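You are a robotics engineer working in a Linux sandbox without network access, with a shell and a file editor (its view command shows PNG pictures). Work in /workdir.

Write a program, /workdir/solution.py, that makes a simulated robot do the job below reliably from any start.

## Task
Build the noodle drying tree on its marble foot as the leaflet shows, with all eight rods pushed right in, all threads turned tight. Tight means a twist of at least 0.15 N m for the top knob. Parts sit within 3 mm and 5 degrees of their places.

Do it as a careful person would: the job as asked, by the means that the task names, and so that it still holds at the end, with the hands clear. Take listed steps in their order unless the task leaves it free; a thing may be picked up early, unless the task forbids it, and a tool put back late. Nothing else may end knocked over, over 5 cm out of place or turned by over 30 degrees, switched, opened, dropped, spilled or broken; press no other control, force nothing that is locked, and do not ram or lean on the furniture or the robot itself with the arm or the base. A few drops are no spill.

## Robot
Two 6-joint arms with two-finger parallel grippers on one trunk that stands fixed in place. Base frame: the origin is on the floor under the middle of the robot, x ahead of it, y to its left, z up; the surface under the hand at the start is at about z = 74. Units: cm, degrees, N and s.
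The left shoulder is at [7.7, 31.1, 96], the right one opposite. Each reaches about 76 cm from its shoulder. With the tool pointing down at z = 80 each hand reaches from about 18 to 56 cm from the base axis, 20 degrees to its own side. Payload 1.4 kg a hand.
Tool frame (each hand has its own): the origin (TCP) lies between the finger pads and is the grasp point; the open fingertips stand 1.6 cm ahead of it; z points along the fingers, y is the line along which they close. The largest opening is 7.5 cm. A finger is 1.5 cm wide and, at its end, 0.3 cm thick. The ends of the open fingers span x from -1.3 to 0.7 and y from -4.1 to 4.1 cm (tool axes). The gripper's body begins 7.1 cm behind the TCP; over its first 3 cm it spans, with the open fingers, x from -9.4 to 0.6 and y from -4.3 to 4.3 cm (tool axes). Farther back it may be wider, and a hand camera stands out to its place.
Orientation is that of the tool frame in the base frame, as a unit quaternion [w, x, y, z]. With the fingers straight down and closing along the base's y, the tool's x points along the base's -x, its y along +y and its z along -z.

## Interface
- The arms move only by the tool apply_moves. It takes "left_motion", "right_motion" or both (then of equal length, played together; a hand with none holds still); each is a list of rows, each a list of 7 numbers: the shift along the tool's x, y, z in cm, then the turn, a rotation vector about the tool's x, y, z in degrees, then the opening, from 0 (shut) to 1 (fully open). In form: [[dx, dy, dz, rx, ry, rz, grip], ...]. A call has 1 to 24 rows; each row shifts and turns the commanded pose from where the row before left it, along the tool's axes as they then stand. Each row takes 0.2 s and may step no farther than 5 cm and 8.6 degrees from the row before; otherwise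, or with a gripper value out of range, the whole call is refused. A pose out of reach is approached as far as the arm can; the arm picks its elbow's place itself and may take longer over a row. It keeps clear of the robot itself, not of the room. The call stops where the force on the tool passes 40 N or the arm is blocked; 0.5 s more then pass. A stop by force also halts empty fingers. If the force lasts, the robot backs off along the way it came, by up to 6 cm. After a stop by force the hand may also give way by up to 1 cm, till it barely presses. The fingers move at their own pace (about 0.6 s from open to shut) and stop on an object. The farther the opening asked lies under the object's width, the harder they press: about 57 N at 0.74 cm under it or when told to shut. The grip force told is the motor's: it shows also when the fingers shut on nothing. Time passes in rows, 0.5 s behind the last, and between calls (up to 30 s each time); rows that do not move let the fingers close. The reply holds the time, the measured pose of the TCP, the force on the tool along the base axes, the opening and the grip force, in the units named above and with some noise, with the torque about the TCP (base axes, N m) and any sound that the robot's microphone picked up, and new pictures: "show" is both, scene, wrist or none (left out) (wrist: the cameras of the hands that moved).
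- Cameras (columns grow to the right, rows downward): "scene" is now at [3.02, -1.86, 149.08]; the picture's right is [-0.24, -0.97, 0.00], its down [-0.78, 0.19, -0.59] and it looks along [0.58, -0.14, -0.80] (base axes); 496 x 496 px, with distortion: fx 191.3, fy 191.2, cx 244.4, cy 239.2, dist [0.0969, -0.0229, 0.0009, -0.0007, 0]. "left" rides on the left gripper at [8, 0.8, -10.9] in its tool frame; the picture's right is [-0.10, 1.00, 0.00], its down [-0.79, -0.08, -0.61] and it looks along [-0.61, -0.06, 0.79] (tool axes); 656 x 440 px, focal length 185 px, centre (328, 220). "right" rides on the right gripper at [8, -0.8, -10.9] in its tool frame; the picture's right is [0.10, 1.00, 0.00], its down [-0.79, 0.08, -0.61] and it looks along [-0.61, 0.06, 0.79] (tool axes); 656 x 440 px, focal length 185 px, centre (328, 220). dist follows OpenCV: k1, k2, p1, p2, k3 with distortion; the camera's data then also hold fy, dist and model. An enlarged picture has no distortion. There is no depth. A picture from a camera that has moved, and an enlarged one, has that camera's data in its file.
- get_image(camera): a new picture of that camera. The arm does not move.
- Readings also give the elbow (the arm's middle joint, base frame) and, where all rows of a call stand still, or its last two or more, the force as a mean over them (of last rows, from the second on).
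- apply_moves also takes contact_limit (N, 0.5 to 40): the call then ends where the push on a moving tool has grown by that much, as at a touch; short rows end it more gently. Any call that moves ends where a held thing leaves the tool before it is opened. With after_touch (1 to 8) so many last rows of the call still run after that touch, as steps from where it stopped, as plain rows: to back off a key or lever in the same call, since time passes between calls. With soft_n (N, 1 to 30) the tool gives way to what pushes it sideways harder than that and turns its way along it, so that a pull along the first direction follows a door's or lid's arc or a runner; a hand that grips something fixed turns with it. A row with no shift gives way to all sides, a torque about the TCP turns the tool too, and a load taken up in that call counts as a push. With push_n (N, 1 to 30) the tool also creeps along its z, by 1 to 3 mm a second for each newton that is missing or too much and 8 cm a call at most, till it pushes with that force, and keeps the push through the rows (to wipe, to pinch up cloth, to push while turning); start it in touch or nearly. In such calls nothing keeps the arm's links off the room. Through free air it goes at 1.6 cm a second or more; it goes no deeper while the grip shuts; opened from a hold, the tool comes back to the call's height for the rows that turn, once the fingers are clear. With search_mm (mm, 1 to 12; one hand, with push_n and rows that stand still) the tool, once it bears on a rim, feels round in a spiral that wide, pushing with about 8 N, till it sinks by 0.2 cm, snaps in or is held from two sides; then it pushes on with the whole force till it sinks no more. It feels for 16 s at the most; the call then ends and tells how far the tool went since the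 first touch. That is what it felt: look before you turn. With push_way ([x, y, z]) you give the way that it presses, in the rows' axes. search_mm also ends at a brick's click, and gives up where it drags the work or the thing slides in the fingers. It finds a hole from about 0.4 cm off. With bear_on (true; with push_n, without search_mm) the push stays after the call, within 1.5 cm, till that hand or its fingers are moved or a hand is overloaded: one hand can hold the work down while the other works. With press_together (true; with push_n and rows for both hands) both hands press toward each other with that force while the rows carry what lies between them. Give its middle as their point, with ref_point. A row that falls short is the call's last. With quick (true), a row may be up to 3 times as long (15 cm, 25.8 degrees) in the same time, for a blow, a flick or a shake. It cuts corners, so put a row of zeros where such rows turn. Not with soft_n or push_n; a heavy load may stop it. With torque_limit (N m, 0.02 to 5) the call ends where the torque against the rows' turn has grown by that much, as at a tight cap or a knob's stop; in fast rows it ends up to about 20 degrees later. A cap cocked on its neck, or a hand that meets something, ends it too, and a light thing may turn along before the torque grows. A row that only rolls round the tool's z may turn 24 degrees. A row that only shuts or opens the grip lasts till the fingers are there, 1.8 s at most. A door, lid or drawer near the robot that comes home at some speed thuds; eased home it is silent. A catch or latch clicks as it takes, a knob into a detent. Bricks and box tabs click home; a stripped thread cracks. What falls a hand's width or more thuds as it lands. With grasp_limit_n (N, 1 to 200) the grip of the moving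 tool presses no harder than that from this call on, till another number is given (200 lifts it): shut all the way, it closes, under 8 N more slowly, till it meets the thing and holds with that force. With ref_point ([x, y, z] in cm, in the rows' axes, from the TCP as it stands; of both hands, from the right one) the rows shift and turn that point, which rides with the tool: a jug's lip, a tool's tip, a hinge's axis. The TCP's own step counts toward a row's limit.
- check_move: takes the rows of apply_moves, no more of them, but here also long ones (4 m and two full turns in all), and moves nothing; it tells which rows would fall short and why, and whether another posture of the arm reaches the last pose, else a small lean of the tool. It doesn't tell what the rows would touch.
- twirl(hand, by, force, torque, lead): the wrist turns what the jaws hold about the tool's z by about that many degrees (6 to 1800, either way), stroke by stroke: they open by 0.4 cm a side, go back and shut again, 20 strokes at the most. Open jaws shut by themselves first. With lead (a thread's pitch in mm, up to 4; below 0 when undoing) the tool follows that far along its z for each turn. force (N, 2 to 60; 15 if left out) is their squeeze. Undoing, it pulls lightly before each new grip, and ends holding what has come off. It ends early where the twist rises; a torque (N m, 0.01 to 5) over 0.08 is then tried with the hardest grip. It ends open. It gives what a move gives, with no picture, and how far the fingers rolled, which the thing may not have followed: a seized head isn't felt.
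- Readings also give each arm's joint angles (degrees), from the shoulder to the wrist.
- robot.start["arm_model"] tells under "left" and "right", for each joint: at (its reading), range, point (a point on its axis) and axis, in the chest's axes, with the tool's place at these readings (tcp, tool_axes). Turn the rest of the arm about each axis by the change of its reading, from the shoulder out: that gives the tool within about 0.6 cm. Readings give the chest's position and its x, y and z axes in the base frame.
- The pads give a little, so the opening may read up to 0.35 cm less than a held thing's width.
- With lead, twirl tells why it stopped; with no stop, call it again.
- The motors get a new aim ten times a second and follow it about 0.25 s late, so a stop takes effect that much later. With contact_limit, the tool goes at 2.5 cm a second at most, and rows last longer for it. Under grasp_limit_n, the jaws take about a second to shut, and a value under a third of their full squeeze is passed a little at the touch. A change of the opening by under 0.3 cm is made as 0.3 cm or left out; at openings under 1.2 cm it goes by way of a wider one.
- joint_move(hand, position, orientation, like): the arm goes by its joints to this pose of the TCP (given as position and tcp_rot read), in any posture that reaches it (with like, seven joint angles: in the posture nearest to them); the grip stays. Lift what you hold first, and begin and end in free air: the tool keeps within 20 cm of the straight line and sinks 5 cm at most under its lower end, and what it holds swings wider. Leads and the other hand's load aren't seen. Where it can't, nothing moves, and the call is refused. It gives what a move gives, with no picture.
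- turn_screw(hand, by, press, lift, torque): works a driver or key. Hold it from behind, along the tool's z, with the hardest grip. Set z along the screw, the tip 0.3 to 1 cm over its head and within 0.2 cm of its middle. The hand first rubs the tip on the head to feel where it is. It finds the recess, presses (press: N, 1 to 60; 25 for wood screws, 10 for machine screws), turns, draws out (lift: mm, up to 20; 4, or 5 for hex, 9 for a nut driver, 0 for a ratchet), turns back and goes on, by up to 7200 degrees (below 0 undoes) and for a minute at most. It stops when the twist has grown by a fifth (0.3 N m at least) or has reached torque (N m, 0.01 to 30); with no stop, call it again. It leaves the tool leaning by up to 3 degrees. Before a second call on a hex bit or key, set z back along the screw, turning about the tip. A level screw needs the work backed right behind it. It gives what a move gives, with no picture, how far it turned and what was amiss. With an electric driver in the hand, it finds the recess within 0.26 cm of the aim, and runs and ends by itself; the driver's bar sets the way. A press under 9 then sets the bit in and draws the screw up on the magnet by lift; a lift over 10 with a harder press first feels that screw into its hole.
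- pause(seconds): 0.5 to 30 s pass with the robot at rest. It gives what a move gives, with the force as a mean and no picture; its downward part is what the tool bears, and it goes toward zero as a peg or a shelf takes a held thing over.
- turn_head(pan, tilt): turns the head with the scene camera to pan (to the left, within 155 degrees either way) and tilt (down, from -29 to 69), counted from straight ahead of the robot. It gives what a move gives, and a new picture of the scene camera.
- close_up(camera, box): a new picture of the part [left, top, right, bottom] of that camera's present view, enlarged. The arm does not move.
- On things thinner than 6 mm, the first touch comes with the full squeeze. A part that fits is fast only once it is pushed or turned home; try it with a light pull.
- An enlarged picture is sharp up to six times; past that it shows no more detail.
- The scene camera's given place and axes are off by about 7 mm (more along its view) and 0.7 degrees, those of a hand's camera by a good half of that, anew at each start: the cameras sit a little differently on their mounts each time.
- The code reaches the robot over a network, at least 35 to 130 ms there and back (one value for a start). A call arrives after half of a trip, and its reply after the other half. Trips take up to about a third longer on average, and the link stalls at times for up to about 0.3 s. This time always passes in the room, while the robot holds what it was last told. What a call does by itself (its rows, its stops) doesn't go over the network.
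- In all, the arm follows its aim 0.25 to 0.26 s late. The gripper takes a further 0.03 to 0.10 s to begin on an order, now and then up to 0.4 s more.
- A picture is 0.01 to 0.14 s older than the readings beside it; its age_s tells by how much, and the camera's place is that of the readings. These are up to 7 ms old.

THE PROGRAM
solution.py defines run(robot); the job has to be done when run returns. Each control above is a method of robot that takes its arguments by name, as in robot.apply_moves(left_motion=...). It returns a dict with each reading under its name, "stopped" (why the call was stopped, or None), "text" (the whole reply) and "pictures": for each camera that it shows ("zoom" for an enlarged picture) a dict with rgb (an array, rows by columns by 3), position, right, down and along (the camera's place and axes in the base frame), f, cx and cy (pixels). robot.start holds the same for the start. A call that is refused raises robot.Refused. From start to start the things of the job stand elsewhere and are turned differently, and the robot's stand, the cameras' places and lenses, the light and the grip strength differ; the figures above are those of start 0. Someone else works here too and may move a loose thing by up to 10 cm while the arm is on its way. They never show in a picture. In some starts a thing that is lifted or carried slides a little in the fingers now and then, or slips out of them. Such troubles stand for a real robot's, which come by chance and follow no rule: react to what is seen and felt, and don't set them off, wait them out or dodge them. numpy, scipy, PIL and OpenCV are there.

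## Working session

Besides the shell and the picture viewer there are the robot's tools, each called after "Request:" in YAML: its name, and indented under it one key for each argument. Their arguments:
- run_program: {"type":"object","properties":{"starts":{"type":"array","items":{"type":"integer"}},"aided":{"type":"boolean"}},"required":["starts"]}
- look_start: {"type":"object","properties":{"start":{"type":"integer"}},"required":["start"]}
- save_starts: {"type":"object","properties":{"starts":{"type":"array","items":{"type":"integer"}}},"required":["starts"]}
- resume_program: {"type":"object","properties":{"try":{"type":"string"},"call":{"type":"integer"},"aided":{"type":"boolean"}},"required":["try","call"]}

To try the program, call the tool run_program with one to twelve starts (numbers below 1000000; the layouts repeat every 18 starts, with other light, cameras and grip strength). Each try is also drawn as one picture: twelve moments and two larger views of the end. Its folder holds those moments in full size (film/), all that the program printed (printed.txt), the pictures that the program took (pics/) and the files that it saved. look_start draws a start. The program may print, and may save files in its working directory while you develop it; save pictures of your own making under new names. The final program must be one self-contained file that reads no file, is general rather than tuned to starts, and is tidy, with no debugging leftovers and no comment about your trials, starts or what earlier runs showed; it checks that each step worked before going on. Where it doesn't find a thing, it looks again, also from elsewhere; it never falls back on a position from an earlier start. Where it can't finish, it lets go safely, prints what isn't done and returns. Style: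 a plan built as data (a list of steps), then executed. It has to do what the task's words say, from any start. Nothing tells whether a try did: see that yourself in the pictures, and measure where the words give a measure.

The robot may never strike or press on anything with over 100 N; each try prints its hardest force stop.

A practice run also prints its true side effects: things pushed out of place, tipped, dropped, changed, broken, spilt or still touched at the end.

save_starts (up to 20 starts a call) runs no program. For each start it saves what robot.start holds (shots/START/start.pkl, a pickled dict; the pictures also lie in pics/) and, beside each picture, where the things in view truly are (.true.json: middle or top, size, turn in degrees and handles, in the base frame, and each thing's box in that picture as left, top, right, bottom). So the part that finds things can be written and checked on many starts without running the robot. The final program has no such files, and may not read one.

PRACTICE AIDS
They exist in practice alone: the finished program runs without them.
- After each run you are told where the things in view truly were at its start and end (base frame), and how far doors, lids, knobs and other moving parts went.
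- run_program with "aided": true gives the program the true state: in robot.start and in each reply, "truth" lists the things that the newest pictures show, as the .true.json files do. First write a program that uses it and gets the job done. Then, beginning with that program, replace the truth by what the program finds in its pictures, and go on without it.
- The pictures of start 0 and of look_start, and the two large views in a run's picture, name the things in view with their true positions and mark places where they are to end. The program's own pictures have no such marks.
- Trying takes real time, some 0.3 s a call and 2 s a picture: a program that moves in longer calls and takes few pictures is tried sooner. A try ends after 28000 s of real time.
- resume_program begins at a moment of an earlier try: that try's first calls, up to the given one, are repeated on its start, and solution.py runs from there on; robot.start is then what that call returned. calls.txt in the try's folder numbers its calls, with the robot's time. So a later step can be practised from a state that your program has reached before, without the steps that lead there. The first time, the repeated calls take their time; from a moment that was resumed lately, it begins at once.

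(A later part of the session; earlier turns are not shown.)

View /tmp/a.png

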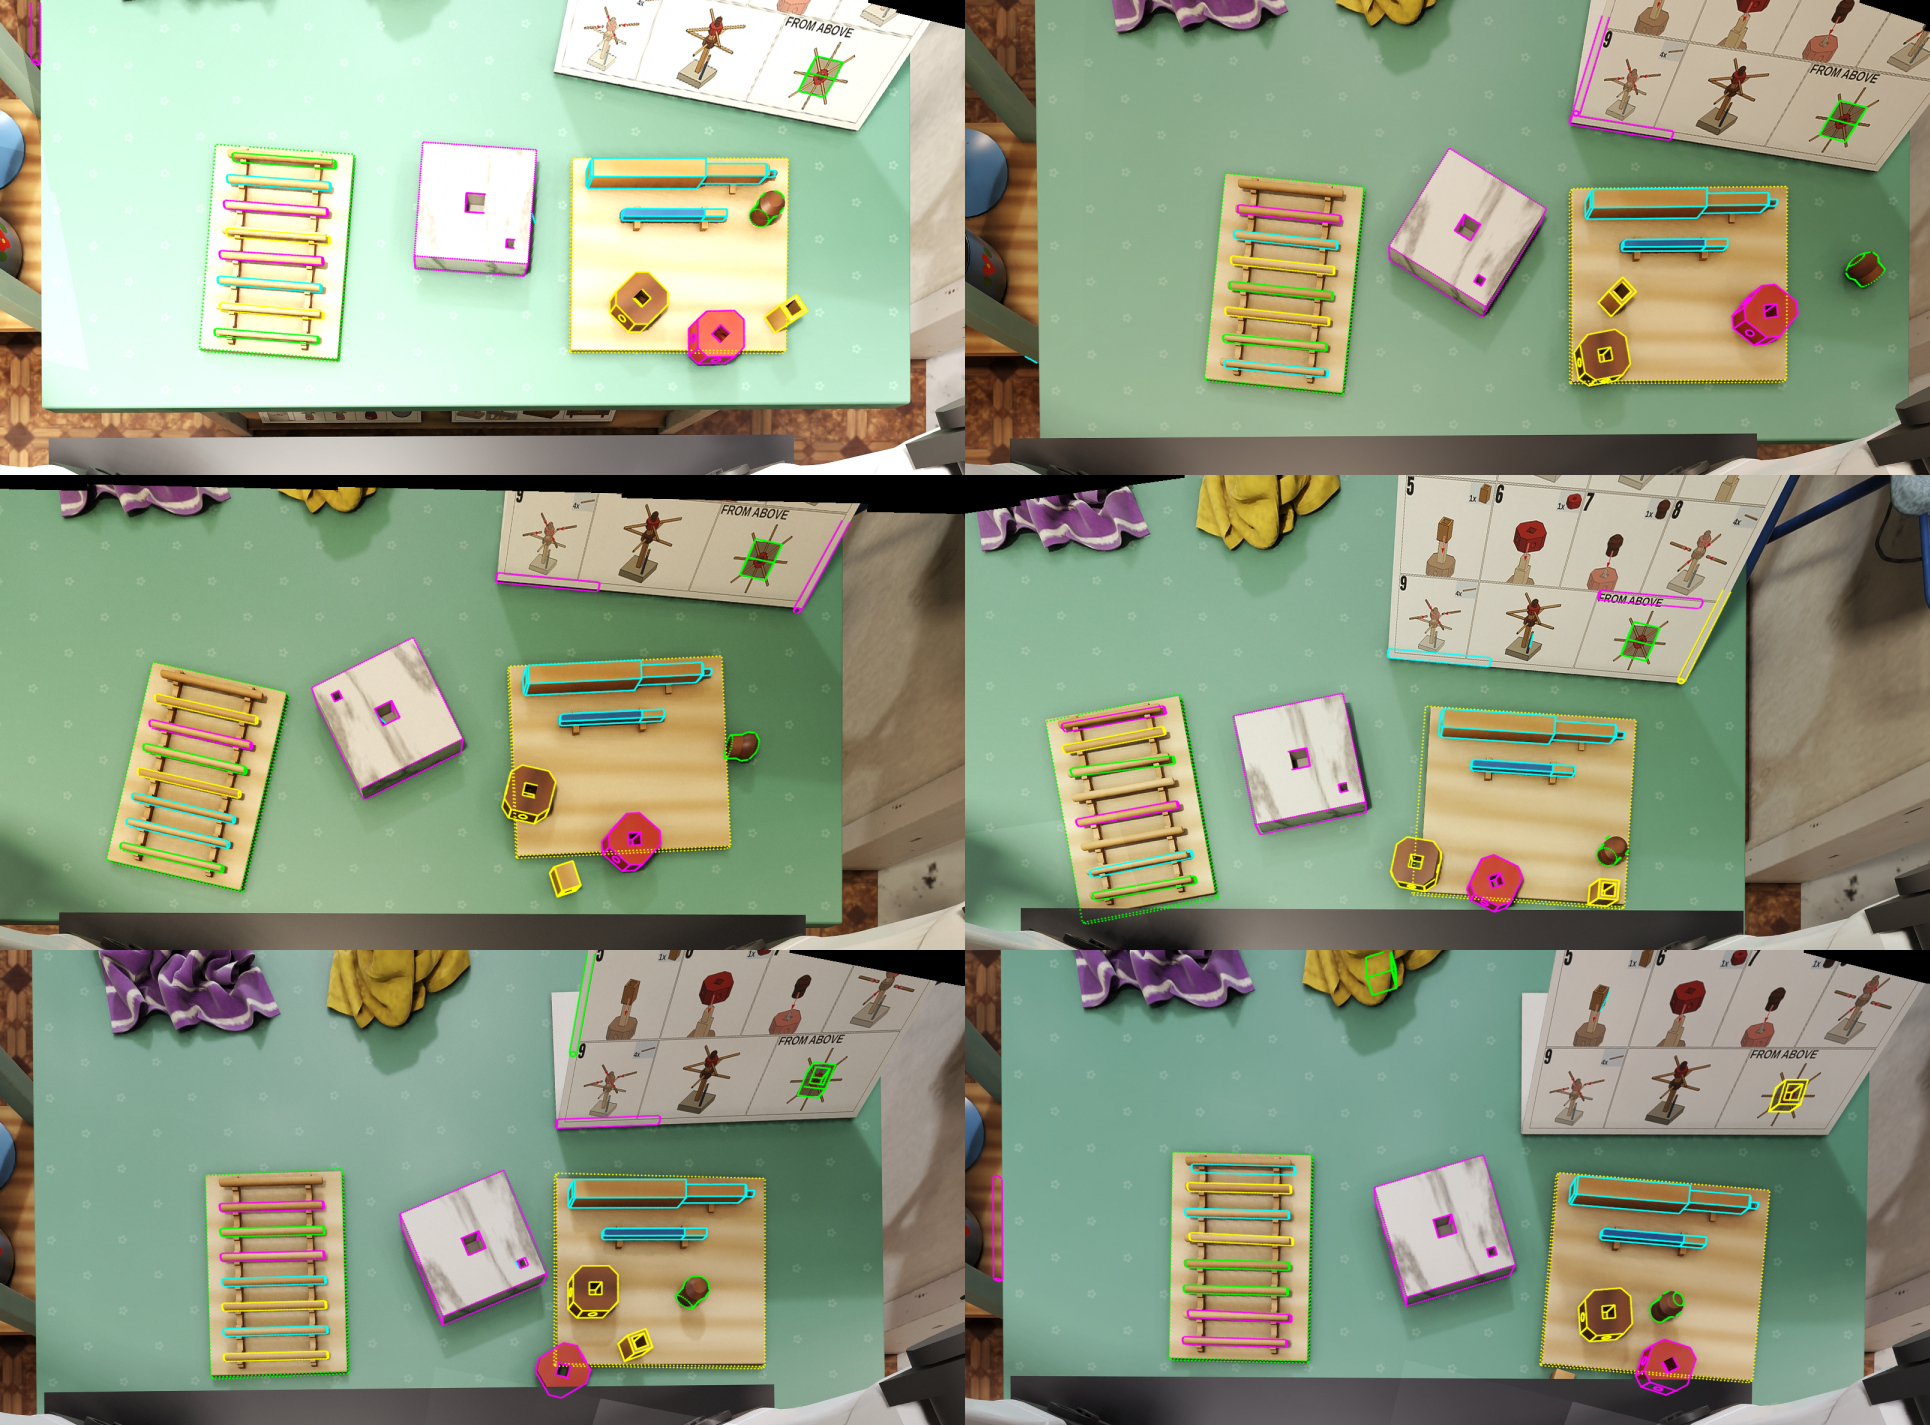

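```bash
cd /workdir; wc -l src/*.py dev/*.py; cat dev/mk.sh; cat dev/head.py; cat src/a_geom.py src/b_shape.py src/c_parts.py
```

```text
    96 src/a_geom.py
   178 src/b_shape.py
   115 src/c_parts.py
   225 src/c_view.py
   121 src/c_wfind.py
    75 src/d_kin.py
   133 src/e_belief.py
   152 src/f_plan.py
   152 src/g_arm.py
   112 src/h_cell.py
    93 src/i_hold.py
    51 src/i_watch.py
    50 src/j_skills.py
    99 src/k_fit.py
    17 src/l_steps.py
    48 dev/base0.py
    48 dev/e1.py
    16 dev/e2.py
    24 dev/e3.py
    44 dev/e4.py
    23 dev/e5.py
    36 dev/e6.py
    18 dev/e7.py
    19 dev/e_b.py
    10 dev/e_common.py
    59 dev/e_dbg.py
    10 dev/head.py
    17 dev/kin0.py
    82 dev/load.py
    14 dev/mont.py
    23 dev/sv.py
    17 dev/t1.py
    19 dev/t10.py
    23 dev/t11.py
    19 dev/t12.py
     7 dev/t13.py
    15 dev/t14.py
    21 dev/t15.py
    14 dev/t16.py
    15 dev/t17.py
     9 dev/t18.py
    17 dev/t19.py
    17 dev/t2.py
    12 dev/t20.py
    19 dev/t21.py
    11 dev/t22.py
    12 dev/t23.py
    19 dev/t24.py
    23 dev/t3.py
    45 dev/t4.py
     6 dev/t5.py
    12 dev/t6.py
    13 dev/t7.py
    37 dev/t8.py
    47 dev/t9.py
     8 dev/txt.py
  2617 total
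#!/bin/bash
# usage: mk.sh main.py  -> solution.py = head + src + main
cd /workdir
( cat dev/head.py; for f in src/*.py; do echo; echo; cat $f; done; echo; cat "$@" ) > solution.py
python3 -m py_compile solution.py
import functools
import itertools
from dataclasses import dataclass, field

import cv2
import numpy as np
from scipy.optimize import least_squares
from scipy.spatial import ConvexHull
from scipy.spatial.distance import cdist
from scipy.spatial.transform import Rotation
# ---------------------------------------------------------------- geometry

X, Y, Z = np.eye(3)


def unit(v):
    v = np.asarray(v, float)
    return v / np.maximum(np.linalg.norm(v, axis=-1, keepdims=True), 1e-12)


def rot(degrees):
    """Rotation matrix of a rotation vector given in degrees."""
    return cv2.Rodrigues(np.radians(np.asarray(degrees, float)))[0]


def rotvec(R):
    return np.degrees(Rotation.from_matrix(R[:3, :3]).as_rotvec())


def pose(p=(0, 0, 0), R=None):
    T = np.eye(4)
    T[:3, 3] = p
    if R is not None:
        T[:3, :3] = R[:3, :3]
    return T


def shift(x=0.0, y=0.0, z=0.0):
    return pose((x, y, z))


def turn(axis, degrees):
    return pose(R=rot(np.asarray(axis, float) * degrees))


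def inv(T):
    return pose(-T[:3, :3].T @ T[:3, 3], T[:3, :3].T)


def apply(T, points):
    return np.asarray(points, float) @ T[:3, :3].T + T[:3, 3]


def nudged(T, d):
    """T shifted by d[:3] and turned about its own origin by d[3:], in the outer axes."""
    return pose(T[:3, 3] + d[:3], rot(d[3:6]) @ T[:3, :3])


def offset(T, base):
    """The nudge that takes base to T."""
    return np.r_[T[:3, 3] - base[:3, 3], rotvec(T[:3, :3] @ base[:3, :3].T)]


def frame(p, z, x=X):
    """Pose at p with its z axis along z and its x axis as near to x as can be."""
    z = unit(z)
    if np.linalg.norm(np.cross(z, x)) < 1e-6:
        x = np.roll(x, 1)
    y = unit(np.cross(z, x))
    return pose(p, np.column_stack([np.cross(y, z), y, z]))


def heading(v):
    return float(np.degrees(np.arctan2(v[1], v[0])))


def level(degrees):
    return np.array([np.cos(np.radians(degrees)), np.sin(np.radians(degrees)), 0.0])


def angle(a, b):
    return float(np.degrees(np.arccos(np.clip(unit(a) @ unit(b), -1, 1))))


def wrap(degrees, period=360.0):
    return (degrees + period / 2) % period - period / 2


def norm(v):
    return float(np.linalg.norm(v))


def twice(T):
    """The rotation of T, for both halves of a nudge."""
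    return np.kron(np.eye(2), T[:3, :3])


def doubt(shifts, turns, axes=np.eye(3)):
    """Covariance of a nudge, from standard deviations in cm and degrees along some axes."""
    deviations = np.r_[np.broadcast_to(shifts, 3), np.broadcast_to(turns, 3)]
    return twice(axes) @ np.diag(deviations ** 2.0) @ twice(axes).T


def firmness(shifts, turns, axes=np.eye(3)):
    """The inverse of that covariance; a deviation may be infinite."""
    return doubt(1 / np.asarray(shifts, float), 1 / np.asarray(turns, float), axes)
# ---------------------------------------------------------------- shapes

class Convex:
    """The convex hull of some points, as planes."""

    def __init__(self, points):
        self.points = np.asarray(points, float)
        planes = np.unique(ConvexHull(self.points).equations.round(6), axis=0)
        self.normals, self.offsets = planes[:, :3], planes[:, 3]
        self.low, self.high = self.points.min(axis=0), self.points.max(axis=0)

    def hides(self, points, eye, grow):
        """Which of the points it hides from the eye, when grown by so much."""
        start = points @ self.normals.T + self.offsets - grow
        rate = (eye - points) @ self.normals.T
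        cross = -start / np.where(np.abs(rate) < 1e-9, 1e-9, rate)
        enter = np.where(rate < 0, cross, 0).max(axis=1)
        leave = np.where(rate >= 0, cross, 1).min(axis=1)
        return np.maximum(enter, 0) < np.minimum(leave, 1)

    def distance(self, points):
        return (points @ self.normals.T + self.offsets).max(axis=-1)


def square(side, centre=(0, 0), degrees=0.0):
    corners = [level(degrees + 45 + 90 * k)[:2] * side / np.sqrt(2) for k in range(4)]
    return np.array(corners) + centre


def circle(radius, count=16):
    return np.array([level(360 * k / count)[:2] * radius for k in range(count)])


def at_height(outline, z):
    return np.column_stack([outline, np.full(len(outline), float(z))])


def block(xs, ys, zs):
    return Convex(list(itertools.product(xs, ys, zs)))


class Shape:
    """A rigid thing as the cameras see it: points on its edges, round flanks, solid pieces."""

    def __init__(self, spacing=0.15, bare=False):
        self.spacing, self.bare = spacing, bare
        self.edges = np.zeros((0, 4, 3))
        self.flanks = np.zeros((0, 3))
        self.solids, self.core = [], None

    def edge(self, a, b, face, other_face):
        count = max(2, int(norm(b - a) / self.spacing))
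        rows = [[a + (b - a) * (k + 0.5) / count, unit(b - a), unit(face), unit(other_face)]
                for k in range(count)]
        self.edges = np.concatenate([self.edges, rows])

    def prism(self, outline, low, high, ends=(True, True), hollow=False):
        """The edges of an upright prism, or of a hole of that form."""
        for a, b, c in zip(outline, np.roll(outline, -1, 0), np.roll(outline, -2, 0)):
            bottom, top = at_height([a, b, c], low), at_height([a, b, c], high)
            side, following = np.cross(np.diff(top, axis=0), Z) * (-1 if hollow else 1)
            if high > low:
                self.edge(bottom[1], top[1], side, following)
            if ends[0]:
                self.edge(bottom[0], bottom[1], side, -Z)
            if ends[1]:
                self.edge(top[0], top[1], side, Z)
        return self

    def tower(self, profile):
        """A square body about z from (side, height) points."""
        rings = [at_height(square(side), z) for side, z in profile]
        bands = [np.cross(np.roll(a, -1, 0) - a, b - a) for a, b in zip(rings, rings[1:])]
        faces = [[-Z] * 4] + bands + [[Z] * 4]
        for k, ring in enumerate(rings):
            for j in range(4):
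                self.edge(ring[j], ring[(j + 1) % 4], faces[k][j], faces[k + 1][j])
        for a, b, band in zip(rings, rings[1:], bands):
            if b[0, 2] > a[0, 2]:
                self.solids.append(Convex(np.vstack([a, b])))
                for j in range(4):
                    self.edge(a[j], b[j], band[j - 1], band[j])
        return self

    def solid(self, outline, low, high):
        self.solids.append(Convex(np.vstack([at_height(outline, low), at_height(outline, high)])))
        return self

    def walls(self, outline, hole, low, high):
        """Solid pieces between an outline and a square hole in it."""
        for a, b in zip(hole, np.roll(hole, -1, 0)):
            out = unit(a + b - 2 * hole.mean(axis=0))
            depth = (outline - a) @ out
            points = list(outline[depth > 0])
            for p, q, u, v in zip(outline, np.roll(outline, -1, 0), depth, np.roll(depth, -1)):
                if u * v < 0:
                    points.append(p + (q - p) * u / (u - v))
            self.solid(np.array(points), low, high)
        return self

    def ring(self, T, radius, slopes, count=28):
        """A circular edge about T's z between two faces, given as (outward, upward) normals."""
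        rows = []
        for k in range(count):
            out = level(360 * k / count)
            faces = [unit(out * r + Z * z) for r, z in slopes]
            rows.append(np.array([out * radius, np.cross(Z, out), *faces]) @ T[:3, :3].T)
            rows[-1][0] += T[:3, 3]
        self.edges = np.concatenate([self.edges, rows])
        return self

    def lathe(self, profile, rims=()):
        """A round body about z from (radius, height) points, with edges at the named ones."""
        profile = np.array(profile, float)
        steps = np.diff(profile, axis=0)
        faces = [(0, -1)] + [(dz, -dr) for dr, dz in steps] + [(0, 1)]
        for k in rims:
            self.ring(shift(z=profile[k, 1]), profile[k, 0], faces[k:k + 2])
        for (r, z), (dr, dz) in zip(profile, steps):
            if dz > 0:
                count = max(1, int(dz / self.spacing))
                part = (np.arange(count) + 0.5) / count
                rows = np.column_stack([r + dr * part, z + dz * part, np.full(count, dr / dz)])
                self.flanks = np.vstack([self.flanks, rows])
                self.solids.append(Convex(np.vstack([at_height(circle(r), z),
                                                     at_height(circle(r + dr), z + dz)])))
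        return self

    def outline(self, eye):
        """Points and tangents of the edges that face an eye given in the shape's own frame."""
        points, tangents, first, second = self.edges.transpose(1, 0, 2)
        sight = unit(eye - points)
        facing = np.sort([(sight * first).sum(1), (sight * second).sum(1)], axis=0)
        creased = (first * second).sum(1) < 0.85
        shown = (facing[1] > 0) & ((facing[0] <= 0) | ((facing[0] > 0.1) & creased))
        points, tangents = [points[shown]], [tangents[shown]]
        radius, height, slope = self.flanks.T
        cosine = (radius + slope * (eye[2] - height)) / max(norm(eye[:2]), 1e-6)
        real = np.abs(cosine) < 0.97
        for side in (-1, 1):
            phi = np.arctan2(eye[1], eye[0]) + side * np.arccos(cosine[real])
            out = np.column_stack([np.cos(phi), np.sin(phi), 0 * phi])
            points.append(out * radius[real, None] + height[real, None] * Z)
            tangents.append(unit(out * slope[real, None] + Z))
        return np.vstack(points), np.vstack(tangents)

    def showing(self, T, eye):
        """The part of that outline which the shape at T does not hide itself."""
        points, tangents = self.outline(apply(inv(T), eye))
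        keep = slice(None) if self.bare else ~self.hides(T, apply(T, points), eye, -0.015)
        return points[keep], tangents[keep]

    def hides(self, T, points, eye, grow):
        back = inv(T)
        points, eye = apply(back, points), apply(back, eye)
        hidden, sights = np.zeros(len(points), bool), unit(points - eye)
        for solid in self.solids:
            aside = np.linalg.norm(np.cross(sights, (solid.low + solid.high) / 2 - eye), axis=1)
            near = aside < norm(solid.high - solid.low) / 2 + 2 * abs(grow)
            if near.any():
                hidden[near] |= solid.hides(points[near], eye, grow)
        return hidden

    def corners(self):
        return np.vstack([solid.points for solid in self.solids])

    def filling(self):
        """Points inside the piece that has the thing's colour."""
        solids, rng = self.core or self.solids, np.random.default_rng(0)
        sizes = np.array([norm(solid.high - solid.low) for solid in solids])
        picks = [solids[k].points for k in rng.choice(len(solids), 50, p=sizes / sizes.sum())]
        return np.array([rng.dirichlet(np.full(len(p), 1.5 / len(p))) @ p * 0.85 + 0.15 * p.mean(axis=0) for p in picks])

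    def middle(self):
        points = np.vstack([solid.points for solid in self.core or self.solids])
        return (points.min(axis=0) + points.max(axis=0)) / 2
# ---------------------------------------------------------------- the parts and the hand

TABLE = 74.0
FOOT_HEIGHT, POST_HOLE_DEPTH, STICK_HOLE_DEPTH = 3.2, 2.4, 2.2
STICK_HOLE = (5.0, -5.0)
SHOULDER, POST_TOP, POST_LENGTH = 15.2, 23.7, 24.9
HUB_HEIGHT, SPACER_HEIGHT, KNOB_HEIGHT = 2.6, 3.4, 3.4
ROD_LENGTH, ROD_DEPTH = 14.0, 1.8


def foot_shape():
    """Origin in the middle of the top face."""
    shape = Shape(0.3).prism(square(15), -FOOT_HEIGHT, 0)
    shape.walls(square(15), square(2.48), -FOOT_HEIGHT, 0)
    shape.spacing = 0.12
    shape.prism(square(2.48), -POST_HOLE_DEPTH, 0, (False, True), hollow=True)
    return shape.prism(square(1.09, STICK_HOLE), -STICK_HOLE_DEPTH, 0, (False, True), hollow=True)


def stick_shape():
    """Origin at the blue end."""
    shape = Shape(0.12).tower([(0.69, 0), (1, 0.3), (1, 14)]).prism(square(1), 11, 11, (True, False))
    shape.core = Shape().solid(square(0.8), 0, 11).solids
    return shape


def post_shape():
    """Origin at the thick end."""
    profile = [(2, 0), (2.4, 0.3), (2.4, SHOULDER), (1.6, SHOULDER), (1.6, POST_TOP - 0.3), (1.2, POST_TOP)]
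    return Shape(0.15).tower(profile).lathe([(0.36, POST_TOP), (0.36, POST_LENGTH)], rims=(1,))


def hub_shape(hole_turn):
    """Origin in the middle of the underside; the rods' holes face along x and y."""
    outline = np.array([apply(turn(Z, 90 * k), (3, y, 0))[:2] for k in range(4) for y in (-1.8, 1.8)])
    hole = square(1.66, degrees=hole_turn)
    shape = Shape(0.15).prism(outline, 0, HUB_HEIGHT).prism(hole, 0, HUB_HEIGHT, hollow=True)
    for k in range(4):
        mouth = frame(level(90 * k) * 3 + Z * HUB_HEIGHT / 2, level(90 * k))
        shape.ring(mouth, 0.52, [(0, 1), (0, -1)])
    return shape.walls(outline, hole, 0, HUB_HEIGHT)


def spacer_shape():
    shape = Shape(0.1).prism(square(2.57), 0, SPACER_HEIGHT)
    shape.prism(square(1.67), 0, SPACER_HEIGHT, hollow=True)
    return shape.walls(square(2.57), square(1.67), 0, SPACER_HEIGHT)


def knob_shape():
    profile = [(1.39, 0), (1.39, 1.3), (1.69, 2.0), (1.59, 2.8), (0.89, KNOB_HEIGHT)]
    return Shape(0.08).lathe(profile, rims=(0, 4))


def rod_shape():
    profile = [(0.38, 0), (0.5, 0.12), (0.5, ROD_LENGTH - 0.12), (0.38, ROD_LENGTH)]
    return Shape(0.2).lathe(profile, rims=(0, 3))


def board_shape(length, width, rails=()):
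    """Origin in the middle of the top face; rails run along y at the given x."""
    outline = square(1) * (length, width)
    shape = Shape(0.5).prism(outline, -1, 0).solid(outline, -1, 0)
    shape.core = shape.solids[:1]
    shape.solids += [block((x - 0.45, x + 0.45), (-13.2, 13.2), (0, 1.2)) for x in rails]
    return shape


def leaflet_shape(width=35.0, back=0.42):
    """Origin in the middle of the lower edge; it leans back along x. Only its lowest strip is drawn."""
    def sheet(height):
        return np.array([(0, -1, 0), (back, -1, 1), (back, 1, 1), (0, 1, 0)]) * (height, width / 2, height)

    shape, front, strip = Shape(0.4), np.array([-1, 0, back]), sheet(5)
    for k in (0, 2, 3):
        shape.edge(strip[k], strip[(k + 1) % 4], front, -front)
    shape.core, shape.solids = ([Convex(np.vstack([sheet(h), sheet(h) + 0.3 * X]))] for h in (5, 25))
    return shape


SHAPES = {'post board': board_shape(29, 26), 'rod board': board_shape(19, 28, (-5, 5)),
          'leaflet': leaflet_shape(), 'foot': foot_shape(), 'stick': stick_shape(), 'post': post_shape(),
          'dark hub': hub_shape(0), 'spacer': spacer_shape(), 'red hub': hub_shape(45),
          'knob': knob_shape(), 'rod': rod_shape()}


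def kind_of(name):
    return name.rstrip(' 0123456789')


def shape_of(name):
    return SHAPES[kind_of(name)]


OPEN = 7.5
FINGER_SECTIONS = [(1.6, -0.6, 0, 0.3), (0.9, -1.0, 0, 0.4), (-1.1, -2.8, 0.05, 0.75),
                   (-4.0, -5.6, 0.2, 1.95), (-6.5, -9.4, 0.3, 2.9)]
FINGER_EDGES = [((0.58, 0.33, 1.2), (0.59, 0.70, -0.9)), ((0.63, 1.03, -1.9), (0.64, 2.16, -4.6)),
                ((-0.95, -0.04, 0.9), (-4.15, 0.16, -2.6)), ((0.58, 0.04, 1.6), (0.58, 0.18, 1.6))]


@functools.cache
def gripper_shape(gap):
    """The gripper in the tool frame: the fingers' outlines and all that blocks a view."""
    shape = Shape(0.12, bare=True)
    for side in (-1, 1):
        for a, b in np.add(FINGER_EDGES, (0, gap / 2, 0)) * (1, side, 1):
            shape.edge(a, b, X - Z, Z - X)
        for pair in zip(FINGER_SECTIONS, FINGER_SECTIONS[1:]):
            shape.solids.append(Convex([(x, side * (gap / 2 + y), z) for z, back, *ys in pair
                                        for x in (back, 0.65) for y in ys]))
    half = max(4.3, gap / 2 + 2.9)
    shape.solids.append(block((-9.4, 0.65), (-half, half), (-9.8, -6.3)))
    shape.solids.append(block((-7.4, -1.4), (-3, 3), (-22, -9.8)))
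    return shape
```

```bash
cd /workdir; cat src/c_view.py src/c_wfind.py
```

```text
# ---------------------------------------------------------------- pictures and edge fitting

DIRECTIONS = 12
# Hue and its leeway in degrees, least and most saturation.
COLOURS = {'red': (0, 13, 0.45, 1), 'brown': (19, 13, 0.3, 1), 'wood': (42, 20, 0.1, 1),
           'blue': (212, 22, 0.3, 1), 'green': (135, 48, 0.08, 1), 'white': (0, 180, 0, 0.25)}


def direction_of(normals):
    return np.round(np.arctan2(normals[:, 1], normals[:, 0]) / np.pi * DIRECTIONS).astype(int) % DIRECTIONS


class View:
    """A picture, the pose of its camera and the things that may stand in its way."""

    def __init__(self, picture, camera, name=None):
        self.rgb = np.ascontiguousarray(picture['rgb'])
        self.f, self.centre = picture['f'], np.array([picture['cx'], picture['cy']]) - 0.5
        self.camera, self.name, self.screens = camera, name, []
        self.size = np.array(self.rgb.shape[1::-1])
        self.bend, self.slopes, self.maps = np.eye(4), {}, {}
        self.blanked = np.zeros(self.rgb.shape[:2], bool)

    def project(self, points):
        local = apply(inv(self.camera), points)
        return local[..., :2] / np.maximum(local[..., 2:], 0.5) * self.f + self.centre

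    def ray(self, pixel):
        local = np.concatenate([(pixel - self.centre) / self.f, np.ones_like(pixel[..., :1])], -1)
        return unit(local @ self.camera[:3, :3].T)

    def at_level(self, pixel, z):
        ray, eye = self.ray(np.asarray(pixel, float)), self.camera[:3, 3]
        return eye + ray * (z - eye[2]) / ray[..., 2:]

    def inside(self, pixels, margin=3):
        return np.all((pixels > margin) & (pixels < self.size - 1 - margin), axis=-1)

    def slope(self, blur):
        """The picture's gradients along columns and rows, in lightness and two colour axes."""
        if blur not in self.slopes:
            smooth = cv2.GaussianBlur(self.rgb.astype(np.float32), (0, 0), blur)
            mix = np.array([[0.33, 0.34, 0.33], [0.9, -0.9, 0], [0.4, 0.4, -0.8]], np.float32)
            tones = np.log(smooth + 35) @ mix.T * (100 * blur)
            self.slopes[blur] = [cv2.Sobel(tones, -1, *order, scale=1 / 8)
                                 for order in ((1, 0), (0, 1))]
        return self.slopes[blur]

    def strength(self, pixels, normals, blur, along=(0,)):
        """How clearly an edge with the given normal runs through each pixel (rows of pixels)."""
        nx, ny = normals[..., 0, None], normals[..., 1, None]
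        tangents = normals[..., ::-1] * (-1, 1)
        gx = gy = 0
        for step in along:
            at = (pixels + tangents * step).astype(np.float32)
            columns, rows = (cv2.remap(s, at, None, cv2.INTER_LINEAR) for s in self.slope(blur))
            gx, gy = gx + columns / len(along), gy + rows / len(along)
        across = np.linalg.norm(gx * nx + gy * ny, axis=-1)
        return np.maximum(across - np.linalg.norm(gy * nx - gx * ny, axis=-1), 0)

    def evidence(self, reach):
        """For each direction of normals: how surely a sharp edge runs within reach of each pixel."""
        if reach in self.maps:
            return self.maps[reach]
        if reach:
            disc = cv2.getStructuringElement(cv2.MORPH_ELLIPSE, (2 * reach + 1,) * 2)
            maps = np.array([cv2.blur(cv2.dilate(m, disc), (reach | 1,) * 2) for m in self.evidence(0)])
        else:
            (gx, gy), maps = self.slope(1.0), []
            for k in range(DIRECTIONS):
                nx, ny = map(float, level(180 * k / DIRECTIONS)[:2])
                ys, xs = np.mgrid[-4:5, -4:5]
                line = np.maximum(1 - np.abs(xs * nx + ys * ny), 0) * (np.hypot(xs, ys) < 4.5)
                across, along = (np.sqrt(cv2.transform(cv2.filter2D(g, -1, line / line.sum()) ** 2, np.ones((1, 3))))
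                                 for g in (cv2.addWeighted(gx, nx, gy, ny, 0), cv2.addWeighted(gy, nx, gx, -ny, 0)))
                maps.append(cv2.morphologyEx(np.maximum(across - along, 0), cv2.MORPH_TOPHAT, np.ones((7, 7))))
            maps = np.array(maps) ** 2
            maps /= maps + max(1.3 ** 2, 12 * float(np.percentile(maps[:, ::5, ::5], 80)))
        self.maps[reach] = maps
        return maps

    def blank(self, mask, directions=None):
        """Leave a part of the picture, or its edges of some directions, out of further searches."""
        self.maps = {0: self.evidence(0)}
        for k in range(DIRECTIONS) if directions is None else directions:
            self.maps[0][k % DIRECTIONS][mask] = 0.3
        self.blanked |= mask & (directions is None)

    def tint(self, colour):
        """Where the picture has a colour."""
        hue, saturation, _ = cv2.split(cv2.cvtColor(cv2.blur(self.rgb, (3, 3)) / np.float32(255), cv2.COLOR_RGB2HSV))
        middle, width, least, most = COLOURS[colour]
        return (np.abs(wrap(hue - middle)) <= width) & (saturation >= least) & (saturation <= most)

    def hidden(self, points):
        hidden = np.zeros(len(points), bool)
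        for screen, place, grow in self.screens:
            hidden |= screen.hides(place, points, self.camera[:3, 3], grow)
        return hidden

    def visible(self, shape, T):
        """The edge points of a shape at T that show in this picture, with their tangents."""
        points, tangents = shape.showing(T, self.camera[:3, 3])
        keep = self.inside(self.project(apply(T, points)))
        keep[keep] = ~self.hidden(apply(T, points[keep]))
        return points[keep], tangents[keep]

    def trace(self, T, points, tangents):
        """Pixels of edge points and the edges' normals there."""
        pixels = self.project(apply(T, points))
        run = unit(self.project(apply(T, points + 0.01 * tangents)) - pixels)
        return pixels, run[:, ::-1] * (1, -1)

    def rates(self, T, points, normals):
        """Pixels that edge points move along their normals for each unit of a nudge of T."""
        world = apply(T, points)
        local = apply(inv(self.camera), world)
        push = np.column_stack([normals, -(normals * local[:, :2]).sum(1) / local[:, 2]])
        push = (push * self.f / local[:, 2:]) @ self.camera[:3, :3].T
        return np.hstack([push, np.radians(np.cross(world - T[:3, 3], push))])


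def nearest_edges(view, pixels, normals, reach):
    """Distance along each normal to the likeliest edge, and a weight for it."""
    span = int(np.ceil(2.5 * reach)) + 1
    steps = np.arange(-span, span + 1.0)
    lines = pixels[:, None] + normals[:, None] * steps[:, None]
    blur = 1.0 if reach < 5 else 1.8
    power = view.strength(lines, normals[:, None], blur, (-2, 0, 2))
    left, mid, right = power[:, :-2], power[:, 1:-1], power[:, 2:]
    peak = (mid > left) & (mid >= right)
    place = steps[1:-1] + 0.5 * (left - right) / np.minimum(left - 2 * mid + right, -1e-6) * peak
    weight = peak * mid ** 2 / (mid ** 2 + 2.0 ** 2)
    liking = weight * mid ** 0.3 * np.exp(-0.5 * (place / reach) ** 2)
    rows, best = np.arange(len(pixels)), liking.argmax(axis=1)
    return place[rows, best], weight[rows, best]


@dataclass
class Fit:
    pose: np.ndarray
    information: np.ndarray
    support: float
    count: int


def refine(views, shape, T, prior, belief, reaches=(8, 5, 3, 2, 1.2, 1.0)):
    """Fit a shape's pose to the edges in the views, starting at T and drawn toward prior."""
    information, support, count = np.zeros((6, 6)), 0.0, 0
    for reach in reaches:
        rates, gaps, weights = [], [], []
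        for view in views:
            points, tangents = view.visible(shape, T)
            if len(points):
                pixels, normals = view.trace(T, points, tangents)
                gap, weight = nearest_edges(view, pixels, normals, reach)
                rates.append(view.rates(T, points, normals))
                gaps.append(gap)
                weights.append(weight)
        if not rates:
            return Fit(T, np.zeros((6, 6)), 0.0, 0)
        rates, gaps, weights = np.vstack(rates), np.concatenate(gaps), np.concatenate(weights)
        step, drift, count = np.zeros(6), offset(T, prior), len(gaps)
        for _ in range(4):
            trust = weights / (1 + ((gaps - rates @ step) / (0.7 * reach)) ** 2) ** 2
            scaled = rates * (trust * min(0.25, 25 / count) / (0.5 * reach) ** 2)[:, None]
            information = scaled.T @ rates
            step = np.linalg.solve(information + belief, scaled.T @ gaps - belief @ drift)
        T = nudged(T, step)
        support = float(np.mean(weights * np.exp(-0.5 * ((gaps - rates @ step) / 1.2) ** 2)))
    return Fit(T, information, support, count)


def spread(count, most):
    return np.linspace(0, count - 1, min(count, most)).astype(int)


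def promising(view, shape, prior, cov, tries):
    """A few poses near a prior at which the picture bears the shape's edges out best."""
    points, tangents = view.visible(shape, prior)
    some = spread(len(points), 120)
    normals = view.trace(prior, points[some], tangents[some])[1]
    rates, arms = view.rates(prior, points[some], normals), points[some] @ prior[:3, :3].T
    metric, belief, rng = rates.T @ rates / len(some), np.linalg.inv(cov), np.random.default_rng(0)
    width = np.sqrt(np.trace(metric @ cov))
    if width < 1.5:
        return [prior]

    def scores(nudges, reach):
        turns = Rotation.from_rotvec(nudges[:, 3:], degrees=True).as_matrix()
        pixels = view.project(arms @ turns.transpose(0, 2, 1) + (prior[:3, 3] + nudges[:, None, :3]))
        columns, rows = np.clip(np.round(pixels).astype(int), 0, view.size - 1).transpose(2, 0, 1)
        found = view.evidence(reach)[direction_of(normals), rows, columns].mean(axis=1)
        return found - 0.003 * ((nudges @ belief) * nudges).sum(axis=1)

    def best_apart(nudges, reach, count):
        nudges, kept = nudges[np.argsort(-scores(nudges, reach))[:1000]], []
        while len(nudges) and len(kept) < count:
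            kept.append(nudges[0])
            nudges = nudges[(((nudges - nudges[0]) @ metric) * (nudges - nudges[0])).sum(axis=1) > reach ** 2]
        return np.array(kept)

    reaches = [reach for reach in (10, 5, 3, 2) if reach < max(width / 1.5, 2.5)]
    nudges = rng.multivariate_normal(np.zeros(6), 1.7 * cov, 4000)
    for wider, reach in zip(reaches, reaches[1:] + [1]):
        kept = best_apart(nudges, wider, 6 * wider)
        near = rng.multivariate_normal(np.zeros(6), np.linalg.inv(2 * belief + 4 * metric / wider ** 2), 100)
        nudges = (kept[:, None] + np.vstack([near, np.zeros(6)])).reshape(-1, 6)
    return [nudged(prior, d) for d in best_apart(nudges, 1, tries)]


def locate(view, shape, prior, cov, tries=3):
    """The best fit of a shape within about three standard deviations of a prior pose."""
    if len(view.visible(shape, prior)[0]) < 8:
        return Fit(prior, np.zeros((6, 6)), 0.0, 0)
    belief = np.linalg.inv(cov)
    fits = [refine([view], shape, T, prior, belief, (3, 2, 1.2, 1.0)) for T in promising(view, shape, prior, cov, tries)]
    return max(fits, key=lambda f: f.support - 0.003 * offset(f.pose, prior) @ belief @ offset(f.pose, prior))


def unbiased(fit, prior, cov):
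    """The fit with the prior's pull taken out, for a filter that holds that prior itself."""
    pull = np.linalg.solve(cov, offset(fit.pose, prior))
    step = np.linalg.solve(fit.information + 0.05 * np.linalg.inv(cov), pull)
    return Fit(nudged(fit.pose, step), fit.information, fit.support, fit.count)
# ---------------------------------------------------------------- finding things on the table

SCALE = 12.0    # pixels to the cm in a view from above
# For each kind: its colour, and how it may lie as (tilt, spins about its own axis, span of headings).
SLIGHT_SPINS = tuple(range(0, 90, 6))
HUB_LIES = [(0, (0,), 90), (16, SLIGHT_SPINS, 360), (90, (0, 45), 180)]
LOOKS = {'post board': ('wood', [(0, (0,), 180)]), 'rod board': ('wood', [(0, (0,), 180)]),
         'leaflet': ('white', [(0, (0,), 360)]), 'foot': ('white', [(0, (0,), 360)]),
         'stick': ('blue', [(90, (0,), 360)]), 'post': ('wood', [(90, (0,), 360)]),
         'dark hub': ('brown', HUB_LIES), 'red hub': ('red', HUB_LIES),
         'spacer': ('wood', [(0, (0,), 90), (25, SLIGHT_SPINS[::2], 360), (90, (0,), 180), (70, (0,), 360)]),
         'knob': ('brown', [(0, (0,), 1), (25, (0,), 360), (78, (0,), 360), (100, (0,), 360), (180, (0,), 1)]),
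         'rod': ('wood', [(90, (0,), 180)])}


def view_from_above(views, low, high):
    """Pictures from one viewpoint, joined into one that looks straight down on a part of the table."""
    eye = views[0].camera[:3, 3]
    size = np.round((np.asarray(high) - low) * SCALE).astype(int)[::-1]
    picture = {'rgb': np.zeros((size[1], size[0], 3), np.uint8), 'f': SCALE * (eye[2] - TABLE),
               'cx': (high[1] - eye[1]) * SCALE, 'cy': (high[0] - eye[0]) * SCALE}
    plan = View(picture, frame(eye, -Z, -Y), views[0].name)
    plan.bend = inv(views[0].camera) @ plan.camera
    for view in views:
        lenses = [np.array([[v.f, 0, v.centre[0]], [0, v.f, v.centre[1]], [0, 0, 1]]) for v in (view, plan)]
        warp = lenses[1] @ plan.bend[:3, :3].T @ np.linalg.inv(lenses[0])
        seen = cv2.warpPerspective(np.ones(view.rgb.shape[:2], np.uint8), warp, size, flags=cv2.INTER_NEAREST)
        seen = cv2.erode(seen, np.ones((9, 9))) > 0
        plan.rgb[seen] = cv2.warpPerspective(view.rgb, warp, size, flags=cv2.INTER_CUBIC)[seen]
    return plan


def filled(view, polygons, grow=0):
    """A mask of the convex hulls of some groups of pixels."""
    mask = np.zeros(view.rgb.shape[:2], np.uint8)
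    for pixels in polygons:
        cv2.fillConvexPoly(mask, cv2.convexHull(np.clip(np.round(pixels), -1e4, 1e4).astype(np.int32)), 1)
    return cv2.dilate(mask, np.ones((2 * grow + 1,) * 2)) > 0


def table_top(view):
    """The mask of the green table with all that lies on it."""
    green = cv2.morphologyEx(view.tint('green').astype(np.uint8), cv2.MORPH_OPEN, np.ones((25, 25)))
    top = filled(view, [np.argwhere(green[::4, ::4])[:, ::-1] * 4] if green.any() else [])
    return cv2.erode(top.astype(np.uint8), np.ones((9, 9))) > 0


def cross_out(view, name, T):
    """Blank what a known thing accounts for; of a board, only the edges of its rim and rails."""
    polygons = [view.project(apply(T, solid.points)) for solid in shape_of(name).solids]
    if 'board' not in name:
        return view.blank(filled(view, polygons, 2))
    rim = [polygons[0][[k, (k + 1) % 4, k + 4, (k + 1) % 4 + 4]] for k in range(4)]
    for along, strips in ((rim[0], rim[0::2]), (rim[1], rim[1::2] + polygons[1:])):
        k = direction_of(np.array([along[1] - along[0]]))[0] + DIRECTIONS // 2
        view.blank(filled(view, strips, 3), (k - 1, k, k + 1))


def candidates(view, kind, lie, colour, allowed, count):
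    """Rough poses at which a thing, lying in one way, best matches edges and colour from above."""
    shape, (tilt, spins, span) = SHAPES[kind], lie
    corners = shape.corners() - shape.middle
    radius = min(np.linalg.norm(corners, axis=1).max(), 20)
    reach = 3 if radius < 6 else 4 if radius < 9 else 6
    step, stride = np.degrees(1.4 * reach / SCALE / radius), 2 * reach // 3
    if len(spins) > 2:
        turns = [rot(level(way) * tilt) @ rot(Z * spin) for way in range(0, span, 45) for spin in spins]
    else:
        turns = [rot(Z * way) @ rot(Y * tilt) @ rot(Z * spin) for way in np.arange(0, span, step) for spin in spins]
    edges, tints = view.evidence(reach).reshape(-1), colour.astype(np.float32)
    near = cv2.blur(tints, (int(SCALE * min(radius, 6)),) * 2) > (0.08 if kind in ('stick', 'rod') else 0.3)
    spots = np.argwhere((allowed & near)[::stride, ::stride])[:, ::-1] * stride
    tiles = np.unique(spots // (0.25 * view.f), axis=0, return_inverse=True)[1]
    flat, found = np.array([1, view.size[0]]), []
    for here, R in itertools.product([spots[tiles == tile] for tile in np.unique(tiles)], turns):
        height, centre = TABLE + 0.7 - (corners @ R[2]).min(), here.mean(axis=0)
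        T = pose(view.at_level(centre, height), R) @ pose(-shape.middle)
        fill = np.round(view.project(apply(T, shape.filling)) - centre).astype(int) @ flat
        share = tints.take((here @ flat)[:, None] + fill, mode='clip').mean(axis=1)
        here, share = here[share > 0.45], share[share > 0.45]
        points, tangents = shape.showing(T, view.camera[:3, 3]) if len(here) else ([], [])
        if len(points):
            some = spread(len(points), 70)
            pixels, normals = view.trace(T, points[some], tangents[some])
            rim = np.round(pixels - centre).astype(int) @ flat + direction_of(normals) * tints.size
            scores = edges.take((here @ flat)[:, None] + rim, mode='clip').mean(axis=1) * share ** 0.5
            place = view.at_level(here[scores.argmax()], height)
            found.append((scores.max(), pose(place, R) @ pose(-shape.middle)))
    return [T for _, T in sorted(found, key=lambda f: -f[0])[:count]]


def lying_doubt(kind, T, across, height, tilt, yaw):
    """The doubt about a thing on the table, given for its middle."""
    carry = lever(-T[:3, :3] @ SHAPES[kind].middle)
    return carry @ doubt((across, across, height), (tilt, tilt, yaw)) @ carry.T


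def mark_for(view, shape, T, colour):
    """How well edges and colour bear a pose out, from 0 to 1, and over what length of edges."""
    points, tangents = view.visible(shape, T)
    inner = apply(T, shape.filling)
    inner = view.project(inner[~view.hidden(inner)])
    columns, rows = np.round(inner[view.inside(inner)]).astype(int).T
    if len(points) < 12 or len(rows) < 0.4 * len(shape.filling):
        return 0.0, 0
    pixels, normals = view.trace(T, points, tangents)
    edges = view.evidence(0)[(direction_of(normals), *np.round(pixels).astype(int).T[::-1])]
    return float(edges.mean() * colour[rows, columns].mean() ** 0.5), len(points)


def search(view, kind, allowed):
    """The likeliest pose of a kind of thing in a view from above, and its mark."""
    shape, (tint, lies) = SHAPES[kind], LOOKS[kind]
    colour, found = view.tint(tint) & ~view.blanked, [(-np.inf, 0.0, None)]
    for lie in lies:
        for T in candidates(view, kind, lie, colour, allowed, 8 if len(lies) == 1 else 4):
            belief = np.linalg.inv(lying_doubt(kind, T, 0.4, 0.5, 6.0 if len(lies) > 1 else 1.0, 4))
            T = refine([view], shape, T, T, belief, (4, 2.5, 1.5, 1)).pose
            mark, length = mark_for(view, shape, T, colour)
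            found.append(((mark - 0.3) * length ** 0.5, mark, T))
    return max(found, key=lambda f: f[0])[1:]
```

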